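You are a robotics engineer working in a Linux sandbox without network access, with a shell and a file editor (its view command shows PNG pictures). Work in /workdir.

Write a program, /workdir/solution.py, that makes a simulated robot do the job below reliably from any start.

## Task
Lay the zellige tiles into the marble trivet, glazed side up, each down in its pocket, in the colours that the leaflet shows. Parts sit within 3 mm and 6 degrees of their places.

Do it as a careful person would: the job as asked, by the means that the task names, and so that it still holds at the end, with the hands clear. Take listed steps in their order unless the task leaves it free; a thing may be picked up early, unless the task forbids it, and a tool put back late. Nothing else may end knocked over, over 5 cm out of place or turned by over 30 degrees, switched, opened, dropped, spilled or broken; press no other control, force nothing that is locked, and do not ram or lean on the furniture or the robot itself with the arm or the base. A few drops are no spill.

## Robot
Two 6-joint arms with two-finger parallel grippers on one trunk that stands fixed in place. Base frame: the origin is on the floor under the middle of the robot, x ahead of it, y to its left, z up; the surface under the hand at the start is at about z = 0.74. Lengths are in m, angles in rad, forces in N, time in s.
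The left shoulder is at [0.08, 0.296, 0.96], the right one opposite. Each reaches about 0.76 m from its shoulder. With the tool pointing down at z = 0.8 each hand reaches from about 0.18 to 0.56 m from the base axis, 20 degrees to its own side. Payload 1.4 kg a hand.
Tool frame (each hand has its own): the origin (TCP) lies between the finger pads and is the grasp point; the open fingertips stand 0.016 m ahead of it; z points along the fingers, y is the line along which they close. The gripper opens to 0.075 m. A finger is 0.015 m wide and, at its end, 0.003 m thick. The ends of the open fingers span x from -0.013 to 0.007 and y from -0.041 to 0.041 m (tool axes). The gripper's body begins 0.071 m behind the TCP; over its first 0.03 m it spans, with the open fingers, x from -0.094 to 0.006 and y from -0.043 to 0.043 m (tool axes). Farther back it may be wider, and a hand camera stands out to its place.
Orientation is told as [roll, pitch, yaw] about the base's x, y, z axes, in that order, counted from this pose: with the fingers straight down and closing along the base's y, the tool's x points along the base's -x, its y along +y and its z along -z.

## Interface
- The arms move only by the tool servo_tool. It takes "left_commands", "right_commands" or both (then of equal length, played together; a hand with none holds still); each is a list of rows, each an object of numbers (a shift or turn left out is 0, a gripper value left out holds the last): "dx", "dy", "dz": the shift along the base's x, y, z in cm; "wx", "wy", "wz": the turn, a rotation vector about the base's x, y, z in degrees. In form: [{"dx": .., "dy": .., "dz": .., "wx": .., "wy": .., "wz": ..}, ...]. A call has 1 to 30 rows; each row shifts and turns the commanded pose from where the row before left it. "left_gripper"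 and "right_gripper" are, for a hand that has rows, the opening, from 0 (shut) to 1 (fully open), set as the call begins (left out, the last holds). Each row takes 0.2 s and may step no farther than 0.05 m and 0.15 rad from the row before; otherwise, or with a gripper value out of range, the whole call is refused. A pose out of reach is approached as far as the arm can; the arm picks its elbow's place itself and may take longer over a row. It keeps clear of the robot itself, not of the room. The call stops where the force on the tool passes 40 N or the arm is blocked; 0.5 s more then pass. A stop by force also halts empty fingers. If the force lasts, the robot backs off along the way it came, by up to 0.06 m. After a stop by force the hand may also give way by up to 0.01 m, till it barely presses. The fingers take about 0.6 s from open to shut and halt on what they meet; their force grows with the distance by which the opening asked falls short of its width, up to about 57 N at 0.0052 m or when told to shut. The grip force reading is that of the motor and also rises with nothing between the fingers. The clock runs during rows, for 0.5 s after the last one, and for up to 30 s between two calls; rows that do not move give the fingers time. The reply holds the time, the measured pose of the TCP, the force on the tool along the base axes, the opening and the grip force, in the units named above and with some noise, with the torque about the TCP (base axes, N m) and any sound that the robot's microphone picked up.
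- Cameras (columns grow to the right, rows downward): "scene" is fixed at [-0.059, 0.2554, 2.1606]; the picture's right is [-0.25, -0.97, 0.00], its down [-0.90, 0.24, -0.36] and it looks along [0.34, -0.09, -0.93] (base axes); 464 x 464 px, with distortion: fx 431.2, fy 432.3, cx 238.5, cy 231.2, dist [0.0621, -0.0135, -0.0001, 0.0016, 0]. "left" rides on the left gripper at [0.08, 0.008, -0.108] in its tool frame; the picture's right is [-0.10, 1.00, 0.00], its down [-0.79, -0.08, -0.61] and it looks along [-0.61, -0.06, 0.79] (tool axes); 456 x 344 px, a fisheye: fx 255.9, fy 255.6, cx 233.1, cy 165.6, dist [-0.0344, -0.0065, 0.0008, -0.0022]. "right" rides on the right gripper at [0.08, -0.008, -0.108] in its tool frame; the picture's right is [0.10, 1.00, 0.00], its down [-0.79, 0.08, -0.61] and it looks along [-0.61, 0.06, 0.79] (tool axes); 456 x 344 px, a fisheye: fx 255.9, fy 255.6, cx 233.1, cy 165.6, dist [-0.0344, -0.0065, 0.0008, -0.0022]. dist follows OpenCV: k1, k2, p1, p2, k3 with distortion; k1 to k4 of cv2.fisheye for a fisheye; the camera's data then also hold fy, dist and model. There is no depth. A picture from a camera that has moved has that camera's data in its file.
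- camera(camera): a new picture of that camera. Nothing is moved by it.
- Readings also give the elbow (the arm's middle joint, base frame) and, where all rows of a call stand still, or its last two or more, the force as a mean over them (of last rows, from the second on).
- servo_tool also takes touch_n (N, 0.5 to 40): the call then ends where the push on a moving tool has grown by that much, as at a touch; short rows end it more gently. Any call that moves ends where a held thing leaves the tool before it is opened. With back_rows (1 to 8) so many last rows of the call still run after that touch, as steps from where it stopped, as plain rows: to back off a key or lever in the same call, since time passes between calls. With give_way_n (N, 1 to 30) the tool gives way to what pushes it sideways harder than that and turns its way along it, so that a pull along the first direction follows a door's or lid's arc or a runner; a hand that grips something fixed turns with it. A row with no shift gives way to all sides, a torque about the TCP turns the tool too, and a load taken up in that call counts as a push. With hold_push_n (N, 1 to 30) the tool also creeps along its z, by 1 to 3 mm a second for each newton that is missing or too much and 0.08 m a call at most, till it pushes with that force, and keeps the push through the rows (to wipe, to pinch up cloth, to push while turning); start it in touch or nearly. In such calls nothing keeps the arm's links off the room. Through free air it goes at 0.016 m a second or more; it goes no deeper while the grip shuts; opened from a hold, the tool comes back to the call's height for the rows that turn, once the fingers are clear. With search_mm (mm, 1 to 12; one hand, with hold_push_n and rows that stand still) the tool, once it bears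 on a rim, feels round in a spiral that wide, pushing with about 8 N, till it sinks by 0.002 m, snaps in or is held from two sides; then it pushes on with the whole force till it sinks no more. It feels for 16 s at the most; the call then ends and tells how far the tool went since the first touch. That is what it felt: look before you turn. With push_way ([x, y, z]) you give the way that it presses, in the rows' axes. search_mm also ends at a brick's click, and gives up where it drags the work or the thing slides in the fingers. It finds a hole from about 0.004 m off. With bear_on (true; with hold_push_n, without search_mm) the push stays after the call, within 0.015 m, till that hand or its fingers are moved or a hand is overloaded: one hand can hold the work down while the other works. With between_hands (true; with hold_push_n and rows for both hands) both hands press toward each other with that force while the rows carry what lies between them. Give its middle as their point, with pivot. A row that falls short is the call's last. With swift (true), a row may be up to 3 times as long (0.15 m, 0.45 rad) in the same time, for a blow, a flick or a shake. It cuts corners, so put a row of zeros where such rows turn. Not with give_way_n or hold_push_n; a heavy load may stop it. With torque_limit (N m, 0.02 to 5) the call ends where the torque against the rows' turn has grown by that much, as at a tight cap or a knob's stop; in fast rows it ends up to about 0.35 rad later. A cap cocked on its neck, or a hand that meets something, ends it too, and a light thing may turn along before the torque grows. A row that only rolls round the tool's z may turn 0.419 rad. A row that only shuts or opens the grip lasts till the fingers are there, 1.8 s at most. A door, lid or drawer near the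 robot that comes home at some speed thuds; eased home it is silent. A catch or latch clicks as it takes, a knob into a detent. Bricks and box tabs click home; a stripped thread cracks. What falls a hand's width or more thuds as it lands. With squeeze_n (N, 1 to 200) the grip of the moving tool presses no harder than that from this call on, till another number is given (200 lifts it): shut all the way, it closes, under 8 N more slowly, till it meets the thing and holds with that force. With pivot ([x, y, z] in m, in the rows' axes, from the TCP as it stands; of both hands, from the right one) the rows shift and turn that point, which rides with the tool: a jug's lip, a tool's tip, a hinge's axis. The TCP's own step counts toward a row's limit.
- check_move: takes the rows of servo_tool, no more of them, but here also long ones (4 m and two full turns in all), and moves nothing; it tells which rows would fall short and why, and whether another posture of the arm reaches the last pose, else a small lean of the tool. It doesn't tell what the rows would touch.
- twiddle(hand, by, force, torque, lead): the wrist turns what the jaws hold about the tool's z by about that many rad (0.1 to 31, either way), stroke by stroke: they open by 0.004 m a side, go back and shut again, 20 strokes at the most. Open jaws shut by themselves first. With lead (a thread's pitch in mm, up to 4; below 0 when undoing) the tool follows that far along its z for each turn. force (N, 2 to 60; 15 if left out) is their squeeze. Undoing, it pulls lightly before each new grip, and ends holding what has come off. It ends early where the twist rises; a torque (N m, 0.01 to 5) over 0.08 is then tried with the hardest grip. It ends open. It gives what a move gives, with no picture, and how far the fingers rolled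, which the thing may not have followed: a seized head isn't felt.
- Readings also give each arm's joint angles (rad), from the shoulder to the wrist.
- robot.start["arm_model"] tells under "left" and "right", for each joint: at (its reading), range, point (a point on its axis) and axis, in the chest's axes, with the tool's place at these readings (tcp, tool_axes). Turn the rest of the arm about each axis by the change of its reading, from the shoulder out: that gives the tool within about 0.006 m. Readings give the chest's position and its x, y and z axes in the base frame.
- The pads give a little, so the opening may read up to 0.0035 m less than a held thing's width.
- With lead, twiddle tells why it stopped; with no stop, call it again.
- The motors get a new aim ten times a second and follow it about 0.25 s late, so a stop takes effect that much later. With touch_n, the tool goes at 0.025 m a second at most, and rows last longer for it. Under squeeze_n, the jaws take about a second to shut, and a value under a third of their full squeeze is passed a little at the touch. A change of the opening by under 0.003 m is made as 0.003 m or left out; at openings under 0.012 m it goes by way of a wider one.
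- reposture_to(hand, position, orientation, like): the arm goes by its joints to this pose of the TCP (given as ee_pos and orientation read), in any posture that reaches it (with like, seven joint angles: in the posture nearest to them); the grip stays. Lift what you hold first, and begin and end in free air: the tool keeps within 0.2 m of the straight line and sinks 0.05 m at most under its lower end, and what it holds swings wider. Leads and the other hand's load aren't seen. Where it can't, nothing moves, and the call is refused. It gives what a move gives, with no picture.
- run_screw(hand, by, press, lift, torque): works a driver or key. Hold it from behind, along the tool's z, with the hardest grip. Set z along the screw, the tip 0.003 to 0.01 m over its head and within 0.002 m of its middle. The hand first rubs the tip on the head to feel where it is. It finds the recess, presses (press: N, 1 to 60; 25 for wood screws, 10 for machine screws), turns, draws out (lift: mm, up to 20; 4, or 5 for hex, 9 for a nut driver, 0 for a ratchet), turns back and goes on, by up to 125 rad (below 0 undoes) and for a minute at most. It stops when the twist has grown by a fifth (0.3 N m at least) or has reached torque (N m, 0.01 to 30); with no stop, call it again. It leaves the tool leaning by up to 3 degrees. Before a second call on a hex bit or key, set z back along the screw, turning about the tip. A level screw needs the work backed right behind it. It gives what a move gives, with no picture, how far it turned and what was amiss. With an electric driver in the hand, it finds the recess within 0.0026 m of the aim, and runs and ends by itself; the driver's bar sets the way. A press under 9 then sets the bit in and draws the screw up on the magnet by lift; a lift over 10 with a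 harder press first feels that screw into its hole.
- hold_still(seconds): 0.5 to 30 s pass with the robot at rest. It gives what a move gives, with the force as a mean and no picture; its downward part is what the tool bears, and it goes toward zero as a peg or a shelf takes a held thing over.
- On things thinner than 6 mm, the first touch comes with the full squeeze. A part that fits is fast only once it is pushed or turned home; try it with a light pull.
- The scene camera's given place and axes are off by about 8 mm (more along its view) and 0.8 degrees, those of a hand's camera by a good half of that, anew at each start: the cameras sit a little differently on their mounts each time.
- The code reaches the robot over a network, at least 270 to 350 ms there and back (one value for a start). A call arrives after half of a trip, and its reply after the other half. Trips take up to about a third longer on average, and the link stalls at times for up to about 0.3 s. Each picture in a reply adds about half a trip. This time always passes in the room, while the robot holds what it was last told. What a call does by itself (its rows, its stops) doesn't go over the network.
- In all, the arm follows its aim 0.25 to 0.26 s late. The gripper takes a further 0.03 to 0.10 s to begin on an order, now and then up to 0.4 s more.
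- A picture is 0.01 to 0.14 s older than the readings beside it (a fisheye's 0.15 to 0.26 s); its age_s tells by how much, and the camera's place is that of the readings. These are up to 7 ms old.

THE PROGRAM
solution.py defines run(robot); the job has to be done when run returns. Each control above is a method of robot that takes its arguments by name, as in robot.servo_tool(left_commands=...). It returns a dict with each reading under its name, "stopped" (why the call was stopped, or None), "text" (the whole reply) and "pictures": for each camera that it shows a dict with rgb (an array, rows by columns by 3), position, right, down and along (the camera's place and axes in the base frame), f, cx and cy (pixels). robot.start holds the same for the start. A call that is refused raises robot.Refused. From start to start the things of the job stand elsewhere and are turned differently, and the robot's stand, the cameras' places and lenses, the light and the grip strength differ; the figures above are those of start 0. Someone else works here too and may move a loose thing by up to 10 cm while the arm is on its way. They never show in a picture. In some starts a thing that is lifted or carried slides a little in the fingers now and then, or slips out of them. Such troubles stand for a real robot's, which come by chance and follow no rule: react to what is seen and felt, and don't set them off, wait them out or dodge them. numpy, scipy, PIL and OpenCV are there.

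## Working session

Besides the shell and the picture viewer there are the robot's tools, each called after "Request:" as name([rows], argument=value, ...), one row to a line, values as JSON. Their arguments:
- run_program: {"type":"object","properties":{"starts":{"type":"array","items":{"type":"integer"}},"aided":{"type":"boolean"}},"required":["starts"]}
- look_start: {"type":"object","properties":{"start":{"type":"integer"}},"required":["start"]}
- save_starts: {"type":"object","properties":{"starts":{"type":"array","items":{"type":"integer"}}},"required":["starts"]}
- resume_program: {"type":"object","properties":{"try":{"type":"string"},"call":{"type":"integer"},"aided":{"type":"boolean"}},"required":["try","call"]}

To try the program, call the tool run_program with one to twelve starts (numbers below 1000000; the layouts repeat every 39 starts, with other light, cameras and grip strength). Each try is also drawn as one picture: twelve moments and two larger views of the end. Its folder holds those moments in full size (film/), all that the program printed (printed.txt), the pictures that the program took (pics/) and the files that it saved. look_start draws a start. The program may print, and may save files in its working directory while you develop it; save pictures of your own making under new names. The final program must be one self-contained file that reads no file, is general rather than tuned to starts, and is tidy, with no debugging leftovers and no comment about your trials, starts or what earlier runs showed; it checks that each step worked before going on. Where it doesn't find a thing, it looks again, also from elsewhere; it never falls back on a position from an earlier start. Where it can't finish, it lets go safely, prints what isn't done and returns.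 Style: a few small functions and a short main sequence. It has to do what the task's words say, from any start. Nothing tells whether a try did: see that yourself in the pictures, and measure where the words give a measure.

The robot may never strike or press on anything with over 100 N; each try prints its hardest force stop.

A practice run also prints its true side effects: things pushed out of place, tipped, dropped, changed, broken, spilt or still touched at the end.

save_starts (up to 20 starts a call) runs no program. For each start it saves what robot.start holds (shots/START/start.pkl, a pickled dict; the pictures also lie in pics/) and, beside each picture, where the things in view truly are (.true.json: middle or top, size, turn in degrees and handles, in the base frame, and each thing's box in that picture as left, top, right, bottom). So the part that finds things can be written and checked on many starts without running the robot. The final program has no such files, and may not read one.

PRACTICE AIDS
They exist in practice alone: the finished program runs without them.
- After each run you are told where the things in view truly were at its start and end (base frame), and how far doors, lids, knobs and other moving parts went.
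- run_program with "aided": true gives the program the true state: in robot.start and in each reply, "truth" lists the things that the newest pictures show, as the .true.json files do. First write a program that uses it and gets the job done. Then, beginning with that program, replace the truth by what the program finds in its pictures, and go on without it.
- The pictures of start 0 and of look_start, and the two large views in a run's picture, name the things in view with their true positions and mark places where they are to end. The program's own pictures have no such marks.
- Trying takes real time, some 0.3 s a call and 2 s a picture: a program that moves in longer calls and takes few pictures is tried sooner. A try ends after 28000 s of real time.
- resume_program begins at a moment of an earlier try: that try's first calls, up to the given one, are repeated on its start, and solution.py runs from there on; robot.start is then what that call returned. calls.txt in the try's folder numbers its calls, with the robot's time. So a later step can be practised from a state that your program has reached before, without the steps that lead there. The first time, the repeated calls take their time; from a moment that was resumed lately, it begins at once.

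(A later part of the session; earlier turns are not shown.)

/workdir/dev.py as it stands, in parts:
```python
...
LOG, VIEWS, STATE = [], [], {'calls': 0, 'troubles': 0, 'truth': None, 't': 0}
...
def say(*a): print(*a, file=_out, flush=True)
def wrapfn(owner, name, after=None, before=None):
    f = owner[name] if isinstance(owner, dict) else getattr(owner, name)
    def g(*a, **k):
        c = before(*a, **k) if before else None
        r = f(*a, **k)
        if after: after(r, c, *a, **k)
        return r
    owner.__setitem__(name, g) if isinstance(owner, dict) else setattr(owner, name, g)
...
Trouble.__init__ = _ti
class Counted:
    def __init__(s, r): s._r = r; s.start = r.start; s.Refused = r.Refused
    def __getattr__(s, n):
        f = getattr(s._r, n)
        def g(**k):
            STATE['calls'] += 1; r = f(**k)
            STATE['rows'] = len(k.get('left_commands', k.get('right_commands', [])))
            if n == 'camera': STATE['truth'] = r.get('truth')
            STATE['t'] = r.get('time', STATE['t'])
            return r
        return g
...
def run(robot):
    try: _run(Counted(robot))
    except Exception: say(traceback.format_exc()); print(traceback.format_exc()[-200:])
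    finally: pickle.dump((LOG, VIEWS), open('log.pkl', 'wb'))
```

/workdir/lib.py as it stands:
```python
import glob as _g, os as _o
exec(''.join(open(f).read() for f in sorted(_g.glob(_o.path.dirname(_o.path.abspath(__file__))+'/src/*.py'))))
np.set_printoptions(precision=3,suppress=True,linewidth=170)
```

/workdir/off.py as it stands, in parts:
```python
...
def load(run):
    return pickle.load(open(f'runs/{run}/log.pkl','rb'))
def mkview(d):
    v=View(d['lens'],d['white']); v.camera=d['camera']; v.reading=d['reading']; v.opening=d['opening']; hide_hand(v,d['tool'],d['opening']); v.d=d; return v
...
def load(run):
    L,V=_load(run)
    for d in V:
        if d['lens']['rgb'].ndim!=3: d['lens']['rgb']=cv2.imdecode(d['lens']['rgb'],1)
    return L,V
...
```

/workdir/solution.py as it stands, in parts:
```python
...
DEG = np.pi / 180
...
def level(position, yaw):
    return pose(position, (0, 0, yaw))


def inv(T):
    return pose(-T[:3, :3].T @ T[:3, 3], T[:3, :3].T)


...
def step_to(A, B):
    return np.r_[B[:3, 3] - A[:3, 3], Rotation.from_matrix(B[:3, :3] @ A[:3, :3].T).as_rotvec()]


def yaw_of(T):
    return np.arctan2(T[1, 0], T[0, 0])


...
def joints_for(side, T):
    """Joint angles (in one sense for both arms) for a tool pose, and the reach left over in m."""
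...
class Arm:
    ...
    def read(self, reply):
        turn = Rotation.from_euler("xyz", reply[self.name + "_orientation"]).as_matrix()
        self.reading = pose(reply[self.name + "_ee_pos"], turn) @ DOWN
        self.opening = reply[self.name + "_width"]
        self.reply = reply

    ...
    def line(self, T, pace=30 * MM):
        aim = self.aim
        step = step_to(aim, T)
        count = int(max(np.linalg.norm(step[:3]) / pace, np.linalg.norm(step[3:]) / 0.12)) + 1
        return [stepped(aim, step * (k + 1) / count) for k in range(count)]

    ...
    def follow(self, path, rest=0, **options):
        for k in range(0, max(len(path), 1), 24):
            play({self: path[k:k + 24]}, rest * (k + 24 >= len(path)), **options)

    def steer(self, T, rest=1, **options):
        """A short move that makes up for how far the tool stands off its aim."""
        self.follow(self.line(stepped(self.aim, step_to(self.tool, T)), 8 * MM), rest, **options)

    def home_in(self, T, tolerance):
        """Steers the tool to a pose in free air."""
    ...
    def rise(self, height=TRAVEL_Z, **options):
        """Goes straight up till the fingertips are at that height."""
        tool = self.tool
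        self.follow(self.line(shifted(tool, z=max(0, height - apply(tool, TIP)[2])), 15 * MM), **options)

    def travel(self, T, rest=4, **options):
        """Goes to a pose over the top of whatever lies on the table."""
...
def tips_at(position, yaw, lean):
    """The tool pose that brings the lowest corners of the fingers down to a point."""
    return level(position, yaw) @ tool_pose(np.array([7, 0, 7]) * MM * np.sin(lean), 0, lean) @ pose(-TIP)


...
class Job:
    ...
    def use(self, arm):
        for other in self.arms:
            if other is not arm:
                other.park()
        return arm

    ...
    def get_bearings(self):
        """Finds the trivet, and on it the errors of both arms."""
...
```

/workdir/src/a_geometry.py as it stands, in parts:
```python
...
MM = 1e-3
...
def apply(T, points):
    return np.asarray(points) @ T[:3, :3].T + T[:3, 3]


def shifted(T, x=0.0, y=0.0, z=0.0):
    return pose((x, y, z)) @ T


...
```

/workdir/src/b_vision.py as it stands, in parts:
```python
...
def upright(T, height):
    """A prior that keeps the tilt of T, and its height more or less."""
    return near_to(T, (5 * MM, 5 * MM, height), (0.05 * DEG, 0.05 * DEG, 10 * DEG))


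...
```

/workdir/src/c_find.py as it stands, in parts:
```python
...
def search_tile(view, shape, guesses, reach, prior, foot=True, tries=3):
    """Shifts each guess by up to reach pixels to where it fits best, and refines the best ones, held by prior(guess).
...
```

```bash
cd /workdir && grep -v "^       " runs/020_start3/trace.txt | awk '/^    trivet/{n++; if(n>1)next} !/^    trivet/{n=0} {print}' | cut -c1-130 | sed 's/  */ /g' | head -150
```

```text
bearings [506.6 23.1 760. ] y101 t0 [array([-1.3, 0.5, 0.6, -1.2, 1.4, -2.3, -2. , -0.2, 2. , 0.3, -0.9]), array([-1.3, 0.6
 trivet 0.86 [ 0.7 0. -0.9 0. -0.4 0.1]
survey: loose 19 laid 0 trivet [507.3 23.2 760. ] y101 t0 call 68 v13
 study v25 red large star 0.65 [472.7 376.5 765.8] y30 t0 err[ 4.7 -6.5 1.3] tilt 0/0
t=218 call 71 left lean 20 w50 red large star [472.7 376.5 765.8] y-15 t0
 pick v26 0.75 [-2.4 0.9 0.2 0. -0. -0.3] err[ 2.3 -5.6 1.5] tilt 0/0
 width 47.1
 -> red large star at 0 degrees [507.3 23.2 769.5] y-34 t0
 carry v27 0.67 [ 0.3 -0.1 0.4 0. 0. -0. ] err[-4.5 -7.9 0.7] tilt 0/0
 trivet 0.97 [-0.4 -1.3 0.6 0. -0. -0.1]
 press True [-0.5 1.1 -0.5 0.1 0.3 0.1] F [-0.7 -0.2 5.6] w47.1 
 trivet 0.94 [ 1.1 -0. 2. -0.1 -0. 0.1]
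 offset_in v28 0.82 [-1.7 0.1 -0. -0. -0. -0.4] err[-3.3 -5.8 2. ] tilt 0/0
 study v29 blue petal 0.90 [405.1 514.3 767.1] y133 t0 err[ 6.1 -2.7 2.6] tilt 0/0
 study v30 blue petal 0.83 [279.3 360.8 756.3] y69 t0 err[ 1.3 -1.2 -0.2] tilt 0/0
 study v31 blue petal 0.86 [ 282.3 -277.9 754.4] y112 t0 err[-12.7 -2.9 -2.1] tilt 0/0
 study v32 blue petal 0.87 [ 451.1 -343.7 761.9] y86 t0 err[-13.9 -3.7 -2.6] tilt 0/0
t=304 call 106 right lean 10 w30 blue petal [ 282.3 -277.9 754.4] y-68 t0
 pick v33 0.91 [ 1.1 2.6 0.5 -0. -0. 2.2] err[-11.6 -0.3 -1.6] tilt 0/0
 width 29.4
 -> blue petal at 112.5 degrees [453.9 -12.2 769.5] y34 t0
 carry v34 0.80 [-0.2 -0.1 0.3 0.2 -0.2 -0. ] err[-4.5 -5.7 -2.1] tilt 1/1
 trivet 0.95 [-2.3 0.6 0.1 0. 0. 0.1]
 press True [-0.8 0. -3. 0.1 -0.2 0.4] F [-0.4 -0.8 7.2] w29.4 
 trivet 0.91 [-2. 0.8 1.3 0. -0. 0. ]
 offset_in v35 0.92 [-1.4 -0.7 -0. -0. 0. -1. ] err[-6.4 -6.1 1.2] tilt 0/0
t=352 call 127 left lean 10 w30 blue petal [405.1 514.3 767.1] y-47 t0
 pick v36 0.93 [-2.6 -0.1 -0.3 0. 0. -0.5] err[ 3.6 -2.8 2.3] tilt 0/0
 width 29.4
 -> blue petal at 22.5 degrees [471.9 76.5 769.5] y-56 t0
 carry v37 0.83 [ 0.3 -0.5 0.4 0.1 0. 0. ] err[-3.1 -5.1 -0.1] tilt 0/0
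 trivet 0.95 [-0.6 -0.1 0.2 0. -0. -0. ]
 press True [ 0.3 1.2 -1.5 0.4 0.3 0.1] F [ 1.8 -1.4 11. ] w29.4 
 trivet 0.92 [ 0.3 0.5 1.4 -0. -0.1 0. ]
 offset_in v38 0.91 [-0.1 0.8 0. -0. 0. 0.1] err[-2. -4.3 1.3] tilt 0/0
t=394 call 150 left lean 27 w30 blue petal [279.3 360.8 756.3] y69 t0
 pick v39 0.84 [-0.3 0.1 0.1 -0. 0. 0.5] err[ 1. -1.1 -0.2] tilt 0/0
 width 29.4
 -> blue petal at 202.5 degrees [542.7 -30.2 769.5] y-56 t0
 carry v40 0.82 [-0.1 0.1 0.1 -0.1 -0.1 0. ] err[ -3.2 -10.4 1. ] tilt 1/1
 trivet 0.86 [-0.7 -2.5 2.1 -0. -0.1 -0.1]
 press True [-2.4 0.9 2.6 -0.3 0.6 -0.4] F [-6.5 4.3 11.3] w29.4 
 trivet 0.82 [ 1.3 -0.3 2.7 -0.1 -0.1 -0. ]
 offset_in v41 0.62 [-0.8 0.5 0. 0. 0. -0.7] err[-1.9 -7.9 -0.2] tilt 0/12
t=452 call 174 right lean 34 w30 blue petal [ 451.1 -343.7 761.9] y-94 t0
 pick v42 0.87 [ 2.9 -0.2 -0. 0. -0. -0.2] err[-10.9 -3.9 -2.6] tilt 0/0
 width 29.1
 -> blue petal at 292.5 degrees [560.6 58.6 769.5] y34 t0
 carry v43 0.54 [ 0.5 0.4 1.4 -0. 0. -0. ] err[-2. -5.9 -1.4] tilt 0/1
 trivet 0.82 [-1.4 1.5 0.5 -0. -0. 0.1]
 press True [ 0.3 -1.8 1.7 -0.3 0.3 -0. ] F [-2. -1.7 6.8] w29.1 
 trivet 0.76 [-1. 1.5 2.2 0. -0.1 0.1]
 offset_in v44 0.86 [-0.6 -1. -0. -0. 0. -1.9] err[-3.1 -6.9 2.3] tilt 0/0
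 study v45 green petal 0.83 [539.8 492.5 768. ] y88 t0 err[ 6.8 -7.5 3.5] tilt 0/0
 study v46 green petal 0.82 [534. 292.8 767.1] y85 t0 err[ 1. -7.2 2.6] tilt 0/0
 study v47 green petal 0.84 [ 523.2 -247.1 761.3] y87 t0 err[-9.8 -7.1 -3.2] tilt 0/0
 study v48 green petal 0.84 [ 520.7 -444.1 760.2] y87 t0 
t=531 call 206 right lean 10 w30 green petal [ 520.7 -444.1 760.2] y-93 t0
 pick v49 0.86 [ 1.5 -1.8 1.2 -0. 0. -0.9] 
 width 29.4
 -> green petal at 67.5 degrees [444.5 35.8 769.5] y-11 t0
 carry v50 0.72 [ 0.1 0. 0.3 -0. -0.2 -0. ] err[-2.1 -5.3 -3. ] tilt 1/0
 trivet 0.93 [-0.5 1.7 0.6 0.1 0. -0.1]
 press True [-0.6 -0.9 -1.6 -0. 0.1 0.1] F [3.7 3.7 1.4] w29.4 
 trivet 0.87 [ 0.5 1.1 1.6 0.1 -0. -0.1]
 offset_in v51 0.90 [-1.5 0.2 -0. -0. -0. -0.4] err[-2.4 -4.7 1.6] tilt 0/0
t=571 call 225 right lean 10 w30 green petal [ 523.2 -247.1 761.3] y87 t0
 pick v52 0.86 [ 1.5 -0.9 -0.2 -0. -0. 1.3] err[-8.4 -8. -3.3] tilt 0/0
 width 29.4
 -> green petal at 157.5 degrees [494.6 -39.6 769.5] y79 t0
 carry v53 0.61 [ 0.1 0.3 0.3 -0. 0. -0. ] err[-2.5 -6.5 -5.5] tilt 0/1
 trivet 0.83 [ 0.3 -1.8 0.2 -0. -0. -0. ]
 press True [ 0.6 0.1 -3.6 0.1 -0.3 -0.3] F [-0.5 0.3 8.3] w29.4 
 trivet 0.79 [-0.1 -0.2 2. -0. -0. 0. ]
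 offset_in v54 0.87 [ 0.2 -1.1 -0. -0. -0. -1.1] err[-4.3 -6.8 2. ] tilt 0/0
t=618 call 247 left lean 10 w30 green petal [534. 292.8 767.1] y85 t0
 pick v55 0.89 [ 0.6 -1.6 -0.7 -0. 0. 0.5] err[ 1.7 -8.8 1.9] tilt 0/0
 width 29.4
 -> green petal at 337.5 degrees [519.9 85.9 769.5] y-101 t0
 carry v56 0.81 [-0. -0.3 0.3 -0. 0. -0. ] err[-2.9 -7.1 0.6] tilt 0/0
 trivet 0.87 [-1.2 -1.5 0.5 -0. -0. -0.1]
 press True [ 0.9 2.8 -0.3 1. -0.3 -0. ] F [ 4.6 -2.6 7.8] w29.4 WIGGLED
 trivet 0.83 [ 0.2 0.8 1.3 -0. -0. 0.1]
 offset_in v57 0.88 [ 0.2 0.5 0. 0. -0. 0.6] err[-1.7 -4.8 1.3] tilt 0/0
t=669 call 271 left lean 27 w30 green petal [539.8 492.5 768. ] y88 t0
 pick v58 0.86 [-1.7 2.8 -0.7 -0. -0. 1.3] err[ 5.1 -4.7 2.8] tilt 0/0
!! TROUBLE something is in the way of the left hand call 281
 trivet 0.71 [ 0.4 0.5 0. 0. -0.7 0.1]
survey: loose 11 laid 8 trivet [507.7 23.6 760. ] y101 t0 call 314 v59
 study v71 green petal 0.87 [539.6 492.8 767.7] y87 t0 err[ 6.6 -7.2 3.2] tilt 0/0
t=780 call 317 left lean 27 w30 green petal [539.6 492.8 767.7] y87 t0
 pick v72 0.86 [-0.7 0.1 -0.3 0. -0. 1.5] err[ 6. -7.1 2.9] tilt 0/0
 width 29.4
 -> green petal at 247.5 degrees [570.4 11. 769.5] y-11 t0
 carry v73 0.86 [ 1.4 -0.2 2.4 -0. -0.2 0. ] err[-0.8 -8.1 -0. ] tilt 0/1
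 trivet 0.82 [ 0.4 -0.8 1.3 -0. -0.1 -0. ]
 press True [-0.1 -0.9 0.9 -0.2 -0.3 -0.2] F [-5.9 4.4 0.4] w29.4 
 trivet 0.77 [ 0.7 -1.3 2.7 -0. -0.1 -0. ]
 offset_in v74 0.86 [-0.9 0.7 -0. 0. 0. 1.7] err[-2.8 -8.6 2.8] tilt 0/0
 study v75 yellow diamond 0.83 [372.1 422.6 764.3] y29 t0 err[ 6.1 -2.4 -0.2] tilt 0/0
 study v76 yellow diamond 0.83 [535.8 391.5 767.6] y91 t0 err[ 2.8 -8.5 3.1] tilt 0/0
 study v77 yellow diamond 0.87 [ 454.1 -244.2 761.4] y91 t0 err[-10.9 -4.2 -3.1] tilt 0/0
 study v78 yellow diamond 0.90 [ 432.4 -466.5 757.7] y2 t0 err[-11.6 -3.5 -6.8] tilt 0/0
t=859 call 348 left lean 10 w29 yellow diamond [372.1 422.6 764.3] y29 t0
 pick v79 0.83 [-3.3 -0.3 0. 0. -0. 1.5] err[ 2.8 -2.8 -0.1] tilt 0/0
 width 28.2
 -> yellow diamond at 0 degrees [488.6 120.8 769.5] y-79 t0
 carry v80 0.84 [-0.3 0.3 -0.1 -0.1 -0.1 0. ] err[-1.2 -8. -1.7] tilt 0/0
 trivet 0.87 [-1.4 -1.4 0.2 -0. 0. -0.1]
 press True [ 1. 0.5 -1.3 -0.2 -0.1 -0. ] F [-3.3 2. 0.4] w28.2 
 trivet 0.82 [-1. -1.6 1.2 0. -0. -0.1]
 offset_in v81 0.85 [-0.6 0.3 -0. 0. -0. -0.7] err[-1.9 -7.5 1.2] tilt 0/0
t=903 call 369 right lean 10 w29 yellow diamond [ 454.1 -244.2 761.4] y-89 t0
 pick v82 0.93 [ 2.1 0.3 -0.9 0. 0. 1.5] err[-8.9 -3.9 -4. ] tilt 0/0
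 width 28.2
 -> yellow diamond at 90 degrees [410.6 4.5 769.5] y11 t0
 carry v83 0.82 [ 0.3 0.3 0.5 0.1 -0.1 0. ] err[-2.6 -5.4 -2.5] tilt 0/1
 trivet 0.79 [-2.3 -1.5 -0.1 0. 0. -0. ]
 press True [ 0.7 0.1 -3.2 0. -0.3 0.2] F [-0.2 -0.4 8.1] w28.2 
 trivet 0.73 [-1.9 -0.6 1.1 -0. -0. 0. ]
 offset_in v84 0.89 [-2.1 -1.3 -0. 0. -0. 0.1] err[-5.5 -6.5 1. ] tilt 0/0
!! TROUBLE the yellow diamond at 90 degrees does not lie in its pocket call 390
 trivet 0.76 [-1.1 -0.6 -0.9 -0. -0.6 0. ]
survey: loose 9 laid 10 trivet [506.6 23. 760. ] y101 t0 call 421 v85
 study v97 yellow diamond 0.89 [411.8 3.1 767.3] y12 t0 err[-0.2 -5.9 -2.2] tilt 0/0
 study v98 yellow diamond 0.84 [535.5 393.6 767.9] y91 t0 err[ 2.5 -6.3 3.4] tilt 0/0
 study v99 yellow diamond 0.89 [ 431. -468.2 757.6] y2 t0 err[-13. -5.2 -6.9] tilt 0/0
t=1048 call 429 right lean 10 w29 yellow diamond [ 431. -468.2 757.6] y2 t0
 pick v100 0.93 [ 0.9 1.5 -0.3 0. 0. 0.8] err[-12. -3.7 -7.2] tilt 0/0
 width 28.2
 -> yellow diamond at 180 degrees [525.8 -74.1 769.5] y101 t0
 carry v101 0.90 [ 0.1 0.3 0.5 0. 0. -0. ] err[-2. -4.2 -5.3] tilt 0/1
 trivet 0.74 [ 0.6 -0.6 0.7 -0. -0. 0. ]
!! TROUBLE something is in the way of the right hand call 444
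 -> table [ 310. -240. 757.] y45 t0
 carry v102 0.55 [ 0.1 0. 0.1 0. -0.1 0. ] err[-9.1 -4.2 -7.3] tilt 0/1
 trivet 0.74 [ 0.1 -0.5 -0.8 -0.1 -0.8 0.1]
survey: loose 7 laid 11 trivet [506.6 22.6 760. ] y101 t0 call 483 v103
 study v115 yellow diamond 0.84 [536.2 391.8 767.6] y92 t0 err[ 3.2 -8.2 3.1] tilt 0/0
 study v116 yellow diamond 0.73 [ 305.7 -243.5 755.8] y45 t0 err[-14.3 -4.5 -0.7] tilt 0/0
t=1198 call 490 right lean 10 w29 yellow diamond [ 305.7 -243.5 755.8] y45 t0
 pick v117 0.84 [ 0.1 0.8 0.4 0. -0. -0.4] err[-14.2 -3.7 -0.3] tilt 0/0
 width 28.2
 -> yellow diamond at 180 degrees [525.9 -74.5 769.5] y101 t0
 carry v118 0.86 [ 0.2 0.4 0.2 -0.2 0.1 0. ] err[-2.1 -8.3 -0.6] tilt 1/1
 trivet 0.73 [ 1.5 -0.7 0.8 -0. -0. -0. ]
!! TROUBLE something is in the way of the right hand call 502
 -> table [ 310. -240. 757.] y45 t0
 carry v119 0.73 [ 0.2 0.1 0.1 0. -0.1 -0. ] err[-13.1 -4.6 -2.5] tilt 0/1
 trivet 0.69 [ 1.1 0.7 -0.3 0.1 -0.7 -0.2]
```

```bash
cd /workdir && sed -n '1,2p;277,281p' runs/020_start3/calls.txt | cut -c1-330; echo; sed -n '440,445p' runs/020_start3/calls.txt | cut -c1-330; ls runs/020_start3; grep -v "^       " runs/020_start3/trace.txt | tail -42 | head -22 | cut -c1-130 | sed 's/  */ /g'
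```

```text
1 1.4 s reposture_to
2 3.0 s reposture_to
277 684.4 s servo_tool
278 685.7 s servo_tool
279 686.9 s servo_tool
280 688.2 s servo_tool
281 689.5 s servo_tool

440 1074.7 s camera
441 1076.7 s servo_tool
442 1077.9 s servo_tool
443 1079.2 s servo_tool
444 1080.6 s servo_tool
445 1082.5 s servo_tool
calls.txt
film
film.png
log.pkl
pics
printed.txt
solution.py
trace.txt
 trivet 0.85 [-1.8 -0.6 -0.8 -0. -0. 0.1]
survey: loose 8 laid 11 trivet [507.8 23.3 760. ] y101 t0 call 541 v120
 study v132 yellow diamond 0.82 [535.6 391.7 768.1] y90 t0 err[ 2.6 -8.3 3.6] tilt 0/0
 study v133 yellow diamond 0.76 [ 308.4 -239.6 754. ] y45 t0 err[-12.6 -2.6 -2.5] tilt 0/0
t=1346 call 548 right lean 20 w29 yellow diamond [ 308.4 -239.6 754. ] y45 t0
 pick v134 0.84 [-0.6 -1.1 0.6 0. -0. -0.7] err[-13.1 -3.7 -1.9] tilt 0/0
 width 27.9
 -> yellow diamond at 180 degrees [526.7 -73.9 769.5] y101 t0
 carry v135 0.87 [ 0.3 0.7 0.7 -0. 0. 0. ] err[-4.1 -7.8 -1.7] tilt 0/1
 trivet 0.70 [-1.4 -1.2 -0.1 -0. -0. 0. ]
 press False [-2. 0.9 3.7 0.6 0.7 -0.1] F [ 2.9 -0.7 11.6] w27.9 WIGGLED
 carry v136 0.86 [ 0. 0.1 0.1 -0.1 0. -0. ] err[-4.9 -7.1 -1.5] tilt 1/2
 trivet 0.67 [-1.7 -0.8 -0. -0. -0. 0.1]
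 press True [-3.9 -1.2 3.1 -0.2 0.3 -0. ] F [-1.1 -0.9 15.5] w27.9 
 trivet 0.65 [-1.5 -0.7 1. -0. -0. 0. ]
 offset_in v137 0.50 [-2.2 2.2 0. 0. 0. 5.7] err[-3. -3.4 -6.9] tilt 0/0
!! TROUBLE the yellow diamond at 180 degrees does not lie in its pocket call 583
 trivet 0.75 [-0.8 -0.4 -1.3 -0. -1.1 0.1]
 trivet 0.86 [ 1. 0.3 0.7 0. -0. -0. ]
 trivet 0.86 [-1. 0.7 -0.7 -0. -0. 0. ]
 trivet 0.70 [-0.1 -0.2 -0.2 0. -0. -0. ]
 trivet 0.71 [-3.1 0.4 -0.7 0. 0. -0.1]
```

```bash
cd /workdir && python3 - <<'E'
from off import *
L,V=load('020_start3')
for side in (1,-1):
  print('side',side)
  for l in L:
    if l['kind'] in('carry','pick') and V[l['view']]['side']==side and l['view']<101:
        d=V[l['view']]; v=mkview(d); T=l['T']; c=apply(T,(0,0,-.0085)); ts=[t for t in d['truth'] if l['shape'] in t['name'] and np.linalg.norm(c-t['centre'])<.03]
        if not ts: continue
        o=[]
        for dz in (-3,0,3):
            ray=T[:3,3]-v.camera[:3,3]; G=shifted(T,*(ray/ray[2]*dz*MM))
            F,sc,cl=search_tile(v,l['shape'],[G],4,lambda T:upright(T,20*MM)); o.append((apply(F,(0,0,-.0085))-ts[0]['centre'])[2]*1e3)
        print(' ',l['kind'],l['view'],l['shape'],f"{(c-ts[0]['centre'])[2]*1e3:.1f}",np.array(o),end=';' if l['kind']=='pick' else '\n')
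print(V[30]['lens']['f'],V[31]['lens']['f'])
E
```

```text
side 1
  pick 26 large star 1.5 [1.7 2.1 2.5];  carry 27 large star 0.7 [0.6 0.7 0.9]
  pick 36 petal 2.3 [1.9 2.  2.1];  carry 37 petal -0.1 [-0.9 -0.8  1.9]
  pick 39 petal -0.2 [-0.2  0.   0.4];  carry 40 petal 1.0 [0.4 1.2 1.3]
  pick 55 petal 1.9 [0.3 0.5 0.6];  carry 56 petal 0.6 [1.1 1.5 1.6]
  pick 58 petal 2.8 [1.8 2.  2.2];  pick 72 petal 2.9 [2.1 2.3 2.7];  carry 73 petal -0.0 [0.6 0.7 0.8]
  pick 79 diamond -0.1 [-0.7  0.4  0. ];  carry 80 diamond -1.7 [0.1 0.6 1. ]
side -1
  pick 33 petal -1.6 [-1.  -0.7 -0.8];  carry 34 petal -2.1 [-2.1 -2.  -1.9]
  pick 42 petal -2.6 [-3.  -2.6 -2.1];  carry 43 petal -1.4 [0.5 0.7 0.9]
  carry 50 petal -3.0 [-1.1 -1.  -0.9]
  pick 52 petal -3.3 [-3.6 -3.6 -3.5];  carry 53 petal -5.5 [-3.2 -3.2 -3.1]
  pick 82 diamond -4.0 [-7.1 -7.  -6.8];  carry 83 diamond -2.5 [-1.1 -0.8  0.9]
  pick 100 diamond -7.2 [-7.9 -7.7 -7.5];255.9 255.9
```

```bash
cd /workdir && python3 - <<'E'
s=open('dev.py').read()
s=s.replace('''class Counted:''','''MOVES = []
_play = play
def play(paths, rest=0, opening=None, **options):
    try: _play(paths, rest, opening, **options)
    finally:
        f = sys._getframe(1); who = []
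        while f and len(who) < 5: who.append(f.f_code.co_name); f = f.f_back
        for arm, path in paths.items():
            r = arm.reply
            MOVES.append(dict(call=STATE['calls'], side=arm.side, n=len(path), rest=rest, aim=arm.aim, tool=arm.tool, told=arm.told, reading=arm.reading, who=who, t=r['time'], goal=STATE.get('goal'),
                              force=r[arm.name + '_contact_force'], w=arm.opening, q=r[arm.name + '_joint angles'], text=r['text'], options=options))
wrapfn(Arm, 'steer', None, lambda arm, T, *a, **k: STATE.__setitem__('goal', T))
class Counted:''')
s=s.replace("finally: pickle.dump((LOG, VIEWS), open('log.pkl', 'wb'))","finally: pickle.dump((LOG, VIEWS), open('log.pkl', 'wb')); pickle.dump(MOVES, open('moves.pkl', 'wb'))")
open('dev.py','w').write(s)
E
cat > exp1.py <<'E'

def _exp(robot):
    job = Job(robot); job.get_bearings()
    Wt = [t for v in VIEWS for t in v['truth'] if 'trivet' in t['name']][0]
    Wt = level(np.array(Wt['centre']) + (0, 0, .01), Wt['yaw'] * DEG); Wt = Wt @ level((0, 0, 0), np.pi * round((yaw_of(job.trivet) - yaw_of(Wt)) / np.pi)); G = job.trivet @ inv(Wt)
    L, R = job.arms
    for arm, x, y, z, head, lean, n in [(R, .444, -.463, .765, -30, 10, 3), (R, .444, -.463, .765, -30, 10, 6), (R, .295, -.275, .757, 0, 0, 3), (R, .533, -.44, .765, -90, 20, 3), (L, .533, .5, .765, 88, 27, 3), (L, .533, .5, .765, 88, 27, 6), (L, .468, .383, .765, 0, 20, 3), (L, .278, .362, .757, 60, 30, 3)]:
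        T = tips_at(apply(G, (x, y, z)), head * DEG, lean * DEG)
        job.use(arm).travel(shifted(T, z=35 * MM), opening=0, rest=3)
        arm.home_in(shifted(T, z=10 * MM), 9 * MM)
        say('above', step_to(T, arm.tool) * U, 'aim', step_to(T, arm.aim) * U)
        for k in range(3):
            t0 = arm.reply['time']; arm.follow([], rest=5, hold_push_n=n, push_way=[0, 0, -1])
            say('  push', n, step_to(T, arm.tool) * U, arm.reply[arm.name + '_contact_force'], f"{arm.reply['time'] - t0:.1f}s", arm.reply['text'].split('time')[0][-150:] if k == 0 else '')
        arm.told = arm.reading
        arm.rise(rest=3); say('  up', step_to(arm.aim, arm.tool) * U)
    for arm, x, y, head, lean in [(R, .526, -.074, 69, 10), (R, .526, -.074, 69, 20), (L, .543, -.03, -56, 27), (L, .54, .492, 88, 27)]:
        T = tips_at((x, y, .79), head * DEG, lean * DEG)
        job.use(arm).travel(shifted(T, z=28 * MM))
        for dz in (16, 11, 11, 11, 11):
            arm.steer(shifted(T, z=dz * MM)); say('steer', step_to(shifted(T, z=dz * MM), arm.tool) * U, 'aim', step_to(arm.tool, arm.aim) * U, 'q', np.array(arm.reply[arm.name + '_joint angles']) / DEG, round(joints_for(arm.side, arm.told)[0][2], 2))
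        for k in range(3):
            arm.follow(arm.line(shifted(arm.aim, z=-5 * MM), 3 * MM), rest=2); say('  down', step_to(T, arm.tool) * U)
_run = _exp
E
cat src/*.py dev.py exp1.py > solution.py
```

```text
(no output)
```

Request:
run_program(starts=[3], aided=true)

```text
start 3: the program ran to its end; ended at 363 s after 142 calls; force stops 0; side effects: none; picture: runs/021_start3/film.png
truly, at the start (base frame, m): marble trivet middle [0.51, 0.03, 0.75], turned -78.0 degrees; large star tile middle [0.468, 0.383, 0.756], turned 166.0 degrees; petal tile middle [0.399, 0.517, 0.756], turned 133.0 degrees; diamond tile middle [0.366, 0.425, 0.756], turned 31.0 degrees; petal tile middle [0.533, 0.5, 0.756], turned -90.0 degrees; diamond tile middle [0.533, -0.34, 0.756], turned -87.0 degrees; petal tile middle [0.278, 0.362, 0.748], turned 70.0 degrees; diamond tile middle [0.465, -0.24, 0.756], turned -87.0 degrees; petal tile middle [0.533, 0.3, 0.756], turned -93.0 degrees; diamond tile middle [0.479, 0.476, 0.756], turned -85.0 degrees; petal tile middle [0.465, -0.34, 0.756], turned -93.0 degrees; diamond tile middle [0.444, -0.463, 0.756], turned -176.0 degrees; petal tile middle [0.533, -0.24, 0.756], turned -90.0 degrees; diamond tile middle [0.428, 0.282, 0.756], turned -28.0 degrees; petal tile middle [0.295, -0.275, 0.748], turned 114.0 degrees; diamond tile middle [0.533, 0.4, 0.756], turned -87.0 degrees
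truly, at the end (base frame, m): marble trivet middle [0.51, 0.03, 0.75], turned -78.0 degrees; large star tile middle [0.468, 0.383, 0.756], turned 166.0 degrees; petal tile middle [0.399, 0.517, 0.756], turned 133.0 degrees; diamond tile middle [0.366, 0.425, 0.756], turned 31.0 degrees; petal tile middle [0.533, 0.5, 0.756], turned -90.0 degrees; diamond tile middle [0.533, -0.34, 0.756], turned -87.0 degrees; petal tile middle [0.278, 0.362, 0.748], turned 70.0 degrees; diamond tile middle [0.465, -0.24, 0.756], turned -87.0 degrees; petal tile middle [0.533, 0.3, 0.756], turned -93.0 degrees; diamond tile middle [0.479, 0.476, 0.756], turned -85.0 degrees; petal tile middle [0.465, -0.34, 0.756], turned -93.0 degrees; diamond tile middle [0.444, -0.463, 0.756], turned -176.0 degrees; petal tile middle [0.533, -0.24, 0.756], turned -90.0 degrees; diamond tile middle [0.428, 0.282, 0.756], turned -28.0 degrees; petal tile middle [0.295, -0.275, 0.748], turned 114.0 degrees; diamond tile middle [0.533, 0.4, 0.756], turned -87.0 degrees
```

```bash
cd /workdir; cat runs/021_start3/trace.txt | sed 's/  */ /g' | cut -c1-200
```

```text
bearings [506.8 23.5 760. ] y101 t0 [array([-1.2, 0.5, 0.7, -1.3, 1.4, -2.1, -2. , -0.3, 1.8, 0.2, -1. ]), array([-1.3, 0.6, 1.1, 1.5, 0.7, 0.7, 2. , 0.3, -1.8, 0.1, -0.9])]
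above [-0.3 1.6 10.6 0.1 0.6 -0. ] aim [-0.3 0.5 8.1 0.7 0.1 0.9]
 push 3 [0.1 1.9 5.3 0.1 0.5 0.1] [-0.1, -0.5, 1.8] 1.9s 
 push 3 [-0.1 1.7 -1.9 0.2 0.5 0.1] [0.4, 1.1, 1.7] 1.8s 
 push 3 [-0.3 1.9 -4.2 0.1 0.6 0.1] [-1.3, 0.5, 6.6] 1.9s 
 up [ 1.9 -0.8 -5. 0. -0.2 0. ]
above [-0. 0.8 10.7 -0. -0.6 0.2] aim [-0. -0.1 12.6 -0.2 -0.5 -0.1]
 push 6 [ 0.7 0.7 -2.3 0.1 -0.5 0.2] [0.1, 0.1, 2.3] 1.8s 
 push 6 [ 0.3 1.3 -4.5 0.1 -0.5 0.3] [-0.9, 0.5, 9.3] 1.9s 
 push 6 [ 0.5 1.1 -4. 0.1 -0.5 0.3] [-2.2, 1.4, 7.5] 1.9s 
 up [ 2. -0.6 -7.5 -0.2 -0.3 -0. ]
above [-0.3 1.5 9.3 -0. 0.1 0.6] aim [ 0. 1.6 12.6 -0.1 -0. 0. ]
 push 3 [-0.5 1.5 6.4 -0. 0.1 0.6] [-2.2, 0.3, 1.0] 1.8s 
 push 3 [ 0.1 1.5 3.3 -0. 0. 0.6] [-0.3, 0.1, 1.1] 1.9s 
 push 3 [ 0.2 1.8 0.7 0.1 -0.1 0.6] [0.1, 0.2, 1.4] 1.8s 
 up [-1.7 0.3 -3.5 0. -0.1 0.1]
above [-3.1 0.1 10.1 0.3 0.6 -0.1] aim [-1.8 -3.4 9.9 -0.1 0.5 -0.4]
 push 3 [-1.7 -1.1 4.2 0.2 0.4 -0.2] [-0.2, 0.6, 1.3] 1.9s 
 push 3 [-1.7 -0.8 -2.2 0.3 0.3 -0.3] [-0.6, 0.9, 2.2] 1.8s 
 push 3 [-2.1 -0.7 -3.8 0.3 0.4 -0.2] [0.9, 0.6, 7.1] 1.9s 
 up [ 0.5 -0.9 -7.6 -0.1 -0.1 -0.1]
above [-1.1 -1. 11.2 -0.3 0.5 0.1] aim [-0. -0.4 8.4 0.1 0.5 0.6]
 push 3 [-1.9 -1.1 2.7 -0.5 0.8 0.2] [-6.3, -0.8, 0.5] 1.8s 
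 push 3 [-2.1 -0.6 1.4 -0.3 0.9 0.3] [-4.3, -0.7, 4.9] 1.9s 
 push 3 [-2. -0.5 1.5 -0.2 1. 0.3] [-3.6, -1.0, 5.7] 1.9s 
 up [ 0.3 1.7 -7.3 0.1 -0.3 0.2]
above [ 1.4 0.3 13.1 0.2 -0.6 0.2] aim [ 0.1 -1.2 15.2 0. -0.3 -0.3]
 push 6 [ 1.1 0.7 1.5 0.2 -0.6 0.3] [-0.1, -0.5, 5.9] 1.9s 
 push 6 [ 1.2 0.6 1.1 0.3 -0.6 0.2] [0.1, -1.4, 7.7] 1.8s 
 push 6 [ 1.2 0.8 1.1 0.4 -0.6 0.2] [0.0, -0.8, 8.2] 1.9s 
 up [ 0.6 0.7 -10. 0. 0.1 0.1]
above [ 0.4 0.4 12.3 0.2 0.1 -0. ] aim [ 0.2 -0.7 16.1 -0.3 -0.5 -0.5]
 push 3 [ 0.4 0.2 6.3 -0. -0. -0.2] [-1.1, -0.1, 0.9] 1.9s 
 push 3 [ 0.7 0.3 0.9 0.1 -0. -0.1] [0.5, -0.2, 2.5] 1.9s 
 push 3 [ 0.8 0. 0.8 0.1 -0.2 -0.1] [0.7, 0.3, 6.3] 1.9s 
 up [-1. 0.3 -3.5 -0. -0.1 0.1]
above [-2.3 0.2 11.1 0. -0.1 0. ] aim [-2. 1.5 12.1 0.3 -0.3 1.4]
 push 3 [-2.5 0.1 4.8 0. -0.1 0. ] [0.3, -0.1, 1.8] 1.8s 
 push 3 [-2.7 0.5 -0.2 -0. -0. 0.2] [-0.6, -2.0, 3.5] 1.9s 
 push 3 [-2.7 0.5 -0.3 0.1 -0.1 0.2] [0.3, -1.0, 4.6] 1.8s 
 up [ 1.4 -1.5 -0.1 0.2 -0.5 0.1]
steer [-5.1 -1.2 -5.1 -0.4 1.1 0.1] aim [ 0.3 4.8 5.8 -0.1 -0.7 1. ] q [ 28.3 67.5 0. 35. 68.9 83.6 -42.3] 0.58
steer [ 0.2 1.5 3.9 0.2 -0.1 0.1] aim [ 0.1 3.3 1.9 -0.4 -0.5 0.9] q [ 28.3 67.4 0. 34.1 68.4 83.6 -42.4] 0.58
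steer [-1.5 -0.7 -4.5 -0.1 0.3 0.2] aim [ 1.6 4. 6.4 -0.3 -0.9 0.8] q [ 28.2 67.3 0. 36.3 66.9 83.6 -42.5] 0.6
steer [ 5. 3.6 3. 0.7 -1.4 0.2] aim [-3.4 0.3 3.4 -1. 0.5 0.6] q [ 28.3 67.5 0. 34.2 67. 83.7 -42.5] 0.57
steer [-1.1 0.2 -1.8 -0. 0.1 0.2] aim [-2.3 0.1 5.2 -1. 0.4 0.4] q [ 28.3 67.5 0. 35.4 67.5 83.7 -42.5] 0.57
 down [-1.5 -1.6 6.4 -0.1 0.4 0. ]
 down [-2.4 -1.5 3.5 -0.3 0.7 0.1]
 down [-4.4 -3.1 -7.2 -0.6 1.2 -0. ]
steer [-0.2 -0.1 1.9 0.1 0.3 -0.4] aim [ 0.2 3. 5. -0.1 -0.9 1.1] q [ 25.7 55.1 0. 57.4 50.8 76.4 -43.1] 1.01
steer [-1.3 0.5 -1.4 0.1 0.1 0.1] aim [ 1.5 2.5 6.4 -0.2 -1.1 1. ] q [ 25.8 55.2 0. 59.2 48.8 76.4 -43.5] 1.03
steer [-0.3 -0. -0.9 0.1 -0.1 0.1] aim [ 1.8 2.5 7.3 -0.3 -1. 0.9] q [ 25.7 55.2 0. 59.1 48.7 76.4 -43.6] 1.02
steer [ 2.5 0.6 1.4 0.3 -0.5 0.2] aim [-0.7 2. 5.9 -0.6 -0.4 0.6] q [ 25.7 55.2 0. 58.7 48.7 76.4 -43.7] 1.01
steer [-0.1 -0.2 -0.8 0.1 -0.1 0.1] aim [-0.6 2.2 6.7 -0.7 -0.3 0.5] q [ 25.7 55.1 0. 59.2 48.7 76.4 -43.6] 1.01
 down [-1.1 -1.1 7.9 0. 0.1 0.1]
 down [-0.7 -1.1 5. 0. -0. 0. ]
 down [-1.6 -0.8 0.1 0.1 -0.1 0.1]
steer [ 0.3 -0.9 0.6 -0. -0.1 -0.1] aim [-2.9 -0.3 -0.8 0.9 0.9 -1.1] q [ 31.5 68.8 0. 34.3 52.4 77.7 -22.8] 0.52
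steer [-1. 2. -0.2 0.4 0.5 -0.1] aim [-1.9 -2.3 -0.6 0.5 0.4 -0.9] q [ 31.3 69.1 0. 34.8 52.4 77.6 -23.1] 0.56
steer [-2.3 1.3 -6.1 0.4 0.6 -0.2] aim [ 0.4 -3.6 5.5 0. -0.2 -0.8] q [ 31.4 69.2 0. 35.8 51.4 77.6 -23.1] 0.57
steer [-0.1 -1. -0.2 0.1 -0.1 -0.2] aim [ 0.5 -2.6 5.7 -0. -0.2 -0.5] q [ 31.5 68.8 0. 35.5 51.4 77.6 -23. ] 0.57
steer [ 0.5 0.1 0.7 -0. -0.1 -0.1] aim [-0. -2.8 5. 0. -0.1 -0.4] q [ 31.4 68.6 0. 35.6 51.3 77.6 -23. ] 0.57
 down [-0.2 1.1 7.4 0. 0. -0.1]
 down [ 1.6 -0.5 6.7 -0.3 -0.5 -0.1]
 down [-0.1 0.6 -0.6 -0.1 -0.2 -0.1]
steer [-0.8 0.4 1.8 0. 0.4 0.3] aim [-2. 0.7 -2.3 -0.5 0.6 -0.3] q [-18.8 58.2 0. 53.7 59.9 114.2 66.4] 0.93
steer [-1.8 -1.2 -0.1 -0.2 0.7 0.2] aim [-0.2 1.9 -2.2 -0.3 -0.1 -0.5] q [-18.6 58.4 0. 54.8 58.9 114.2 66.5] 0.96
steer [-1.3 0.8 -4. -0. 0.1 0.3] aim [ 1.2 1.1 1.8 -0.3 -0.2 -0.8] q [-18.8 58.3 0. 56. 57.3 114.1 66.4] 0.97
steer [ 1.5 0.6 -0.9 0.2 -0.5 0.2] aim [-0.4 0.4 2.6 -0.5 0.3 -0.9] q [-18.8 58.2 0. 55.4 57.3 114.1 66.4] 0.96
steer [ 1.7 1.2 1.9 0.1 -0.3 0. ] aim [-2. -0.7 0.7 -0.6 0.6 -0.9] q [-18.8 58.3 0. 54.7 58.1 114.1 66.2] 0.95
 down [ 1.1 0.7 11.1 0.1 -0.1 -0.1]
 down [ 0.7 -0.2 5.3 0.1 0.1 -0.1]
 down [ 1.7 0. 1.9 0.1 -0.1 -0.1]
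```

```bash
cd /workdir && python3 - <<'E'
from off import *
np.set_printoptions(precision=2,suppress=True,linewidth=200)
M=pickle.load(open('runs/021_start3/moves.pkl','rb'))
i0=len(M)-38
pq=None
for m in M[i0:]:
    qc=joints_for(m['side'],m['told'])[0]/DEG; qr=joints_for(m['side'],m['reading'])[0]/DEG
    if pq is not None and m['who'][1]!='travel' and m['who'][1]!='rise': print(m['who'][1][:5],'dc',*[f'{x:5.2f}' for x in qc-pq[0]],'| dr',*[f'{x:5.2f}' for x in qr-pq[1]],'| c-r',*[f'{x:5.2f}' for x in qc-qr])
    else: print(m['who'][1],qc-qr)
    pq=qc,qr
E
```

```text
steer [ 0.36  0.96 -3.03  2.94 -0.67 -0.14]
_exp dc  0.00 -0.07  1.27 -1.20 -0.00  0.00 | dr -0.19  0.15  0.36 -0.19  0.09  0.00 | c-r  0.55  0.75 -2.12  1.92 -0.76 -0.14
_exp dc  0.00 -0.01  1.15 -1.14 -0.00  0.00 | dr  0.08  0.55 -0.41  0.26 -0.08  0.02 | c-r  0.47  0.19 -0.56  0.51 -0.69 -0.16
_exp dc  0.00  0.05  1.04 -1.09 -0.00  0.00 | dr -0.06  0.11  2.23 -1.78  0.01  0.04 | c-r  0.54  0.13 -1.75  1.20 -0.70 -0.20
rise [ 0.52  0.23 -1.45  2.59 -0.22  0.04]
travel [ 0.38 -0.57 -0.51  0.66 -0.21 -0.41]
steer dc  0.39 -0.01  1.21 -1.62 -0.21 -0.41 | dr  0.32  0.11  0.52 -0.89 -0.09 -0.06 | c-r  0.44 -0.68  0.17 -0.08 -0.32 -0.76
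steer dc  0.07  0.17  1.31 -1.65 -0.11 -0.35 | dr  0.13  0.11  1.73 -1.91  0.03 -0.34 | c-r  0.38 -0.63 -0.25  0.18 -0.46 -0.77
steer dc -0.06  0.09 -0.46  0.28 -0.14 -0.00 | dr -0.08 -0.10  0.10 -0.20 -0.03 -0.13 | c-r  0.40 -0.44 -0.81  0.67 -0.57 -0.65
steer dc  0.02  0.19 -0.57  0.49 -0.11  0.12 | dr -0.06  0.12 -0.71  0.16 -0.01 -0.15 | c-r  0.47 -0.38 -0.68  1.01 -0.67 -0.37
steer dc  0.08  0.05  0.15  0.33 -0.10  0.28 | dr  0.03 -0.10  0.64 -0.10  0.02  0.12 | c-r  0.52 -0.23 -1.16  1.44 -0.78 -0.21
_exp dc  0.00  0.28  0.64 -0.92 -0.00  0.00 | dr -0.04  0.03  0.45 -0.26 -0.02  0.01 | c-r  0.56  0.02 -0.98  0.78 -0.77 -0.22
_exp dc  0.00  0.30  0.60 -0.90 -0.00  0.00 | dr -0.00  0.17  0.35 -0.64 -0.04  0.03 | c-r  0.56  0.14 -0.73  0.53 -0.73 -0.25
_exp dc  0.00  0.32  0.57 -0.88 -0.00  0.00 | dr  0.07  0.02  1.11 -1.20  0.01 -0.02 | c-r  0.50  0.44 -1.27  0.84 -0.74 -0.22
rise [ 0.34 -0.55 -0.76  1.42 -0.13  0.02]
travel [ 0.65 -0.6  -0.83  2.23 -0.86  0.84]
travel [ 0.79 -0.72 -0.69  1.97 -0.87  0.9 ]
travel [-0.29  0.81 -2.13  1.93 -0.34  1.07]
travel [-0.28  2.08 -4.38  3.55 -0.1   0.92]
steer dc -0.30  2.07 -1.64  0.82 -0.07  0.90 | dr -0.37  2.06 -1.73  0.79 -0.06  0.91 | c-r -0.22  2.09 -4.30  3.58 -0.11  0.91
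steer dc  0.06 -0.30  1.84 -1.42 -0.02 -0.01 | dr  0.16  0.25  0.63 -0.10 -0.04  0.24 | c-r -0.31  1.54 -3.08  2.26 -0.10  0.66
steer dc -0.09 -0.45  1.00 -1.21  0.01 -0.25 | dr -0.12  0.05  1.22 -1.14 -0.01 -0.08 | c-r -0.29  1.04 -3.30  2.18 -0.07  0.49
steer dc  0.03 -0.36 -0.48  0.05  0.03 -0.17 | dr -0.07 -0.17 -0.83  0.22  0.04 -0.01 | c-r -0.19  0.85 -2.95  2.01 -0.08  0.33
steer dc  0.10 -0.30  0.55 -0.27 -0.01 -0.16 | dr  0.14 -0.31  0.44 -0.23 -0.05  0.00 | c-r -0.23  0.86 -2.84  1.97 -0.04  0.17
_exp dc -0.01 -0.02  1.17 -1.15  0.00 -0.01 | dr  0.06 -0.21  1.35 -0.99 -0.06  0.03 | c-r -0.29  1.06 -3.03  1.81  0.03  0.14
_exp dc -0.01  0.04  1.05 -1.09  0.00 -0.01 | dr -0.06 -0.02  0.34 -0.93  0.07 -0.02 | c-r -0.23  1.12 -2.32  1.64 -0.04  0.15
_exp dc -0.01  0.09  0.95 -1.05  0.00 -0.01 | dr  0.01 -0.11  1.79 -1.34 -0.06 -0.02 | c-r -0.25  1.32 -3.16  1.94  0.02  0.17
rise [-0.22 -0.04 -1.2   1.75 -0.01 -0.05]
travel [ 0.2   0.03 -0.2   1.24 -0.02 -0.33]
travel [ 0.25  0.68 -1.27  1.56 -0.12  0.27]
steer dc  0.25  1.23  0.45 -0.72 -0.11  0.28 | dr  0.27  1.48 -0.45  0.37  0.07  0.04 | c-r  0.23  0.43 -0.38  0.47 -0.31  0.51
steer dc -0.02  0.02  1.53 -1.98 -0.19  0.24 | dr -0.10  0.37  0.82 -0.80 -0.09 -0.04 | c-r  0.32  0.08  0.33 -0.71 -0.41  0.79
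steer dc  0.09 -0.35  0.70 -1.18 -0.11  0.27 | dr  0.21 -0.20  1.35 -1.77 -0.07  0.08 | c-r  0.19 -0.06 -0.31 -0.12 -0.46  0.98
steer dc -0.13 -0.14 -0.65  0.59 -0.04  0.20 | dr -0.13 -0.19 -0.30 -0.16  0.05  0.04 | c-r  0.20 -0.01 -0.66  0.62 -0.54  1.14
steer dc  0.01  0.05 -0.34  0.75 -0.08  0.16 | dr  0.06  0.19 -1.02  0.99 -0.06  0.20 | c-r  0.14 -0.15  0.02  0.38 -0.57  1.10
_exp dc  0.00  0.27  0.63 -0.91 -0.00  0.00 | dr -0.03  0.05  0.30 -0.22 -0.00  0.07 | c-r  0.18  0.07  0.35 -0.30 -0.56  1.03
_exp dc  0.00  0.30  0.59 -0.89 -0.00  0.00 | dr -0.11  0.39  0.60 -0.75  0.09 -0.09 | c-r  0.29 -0.02  0.35 -0.44 -0.66  1.12
_exp dc  0.00  0.32  0.55 -0.87 -0.00  0.00 | dr  0.02  0.29  0.24 -0.72 -0.08 -0.01 | c-r  0.27  0.01  0.66 -0.59 -0.58  1.13
```

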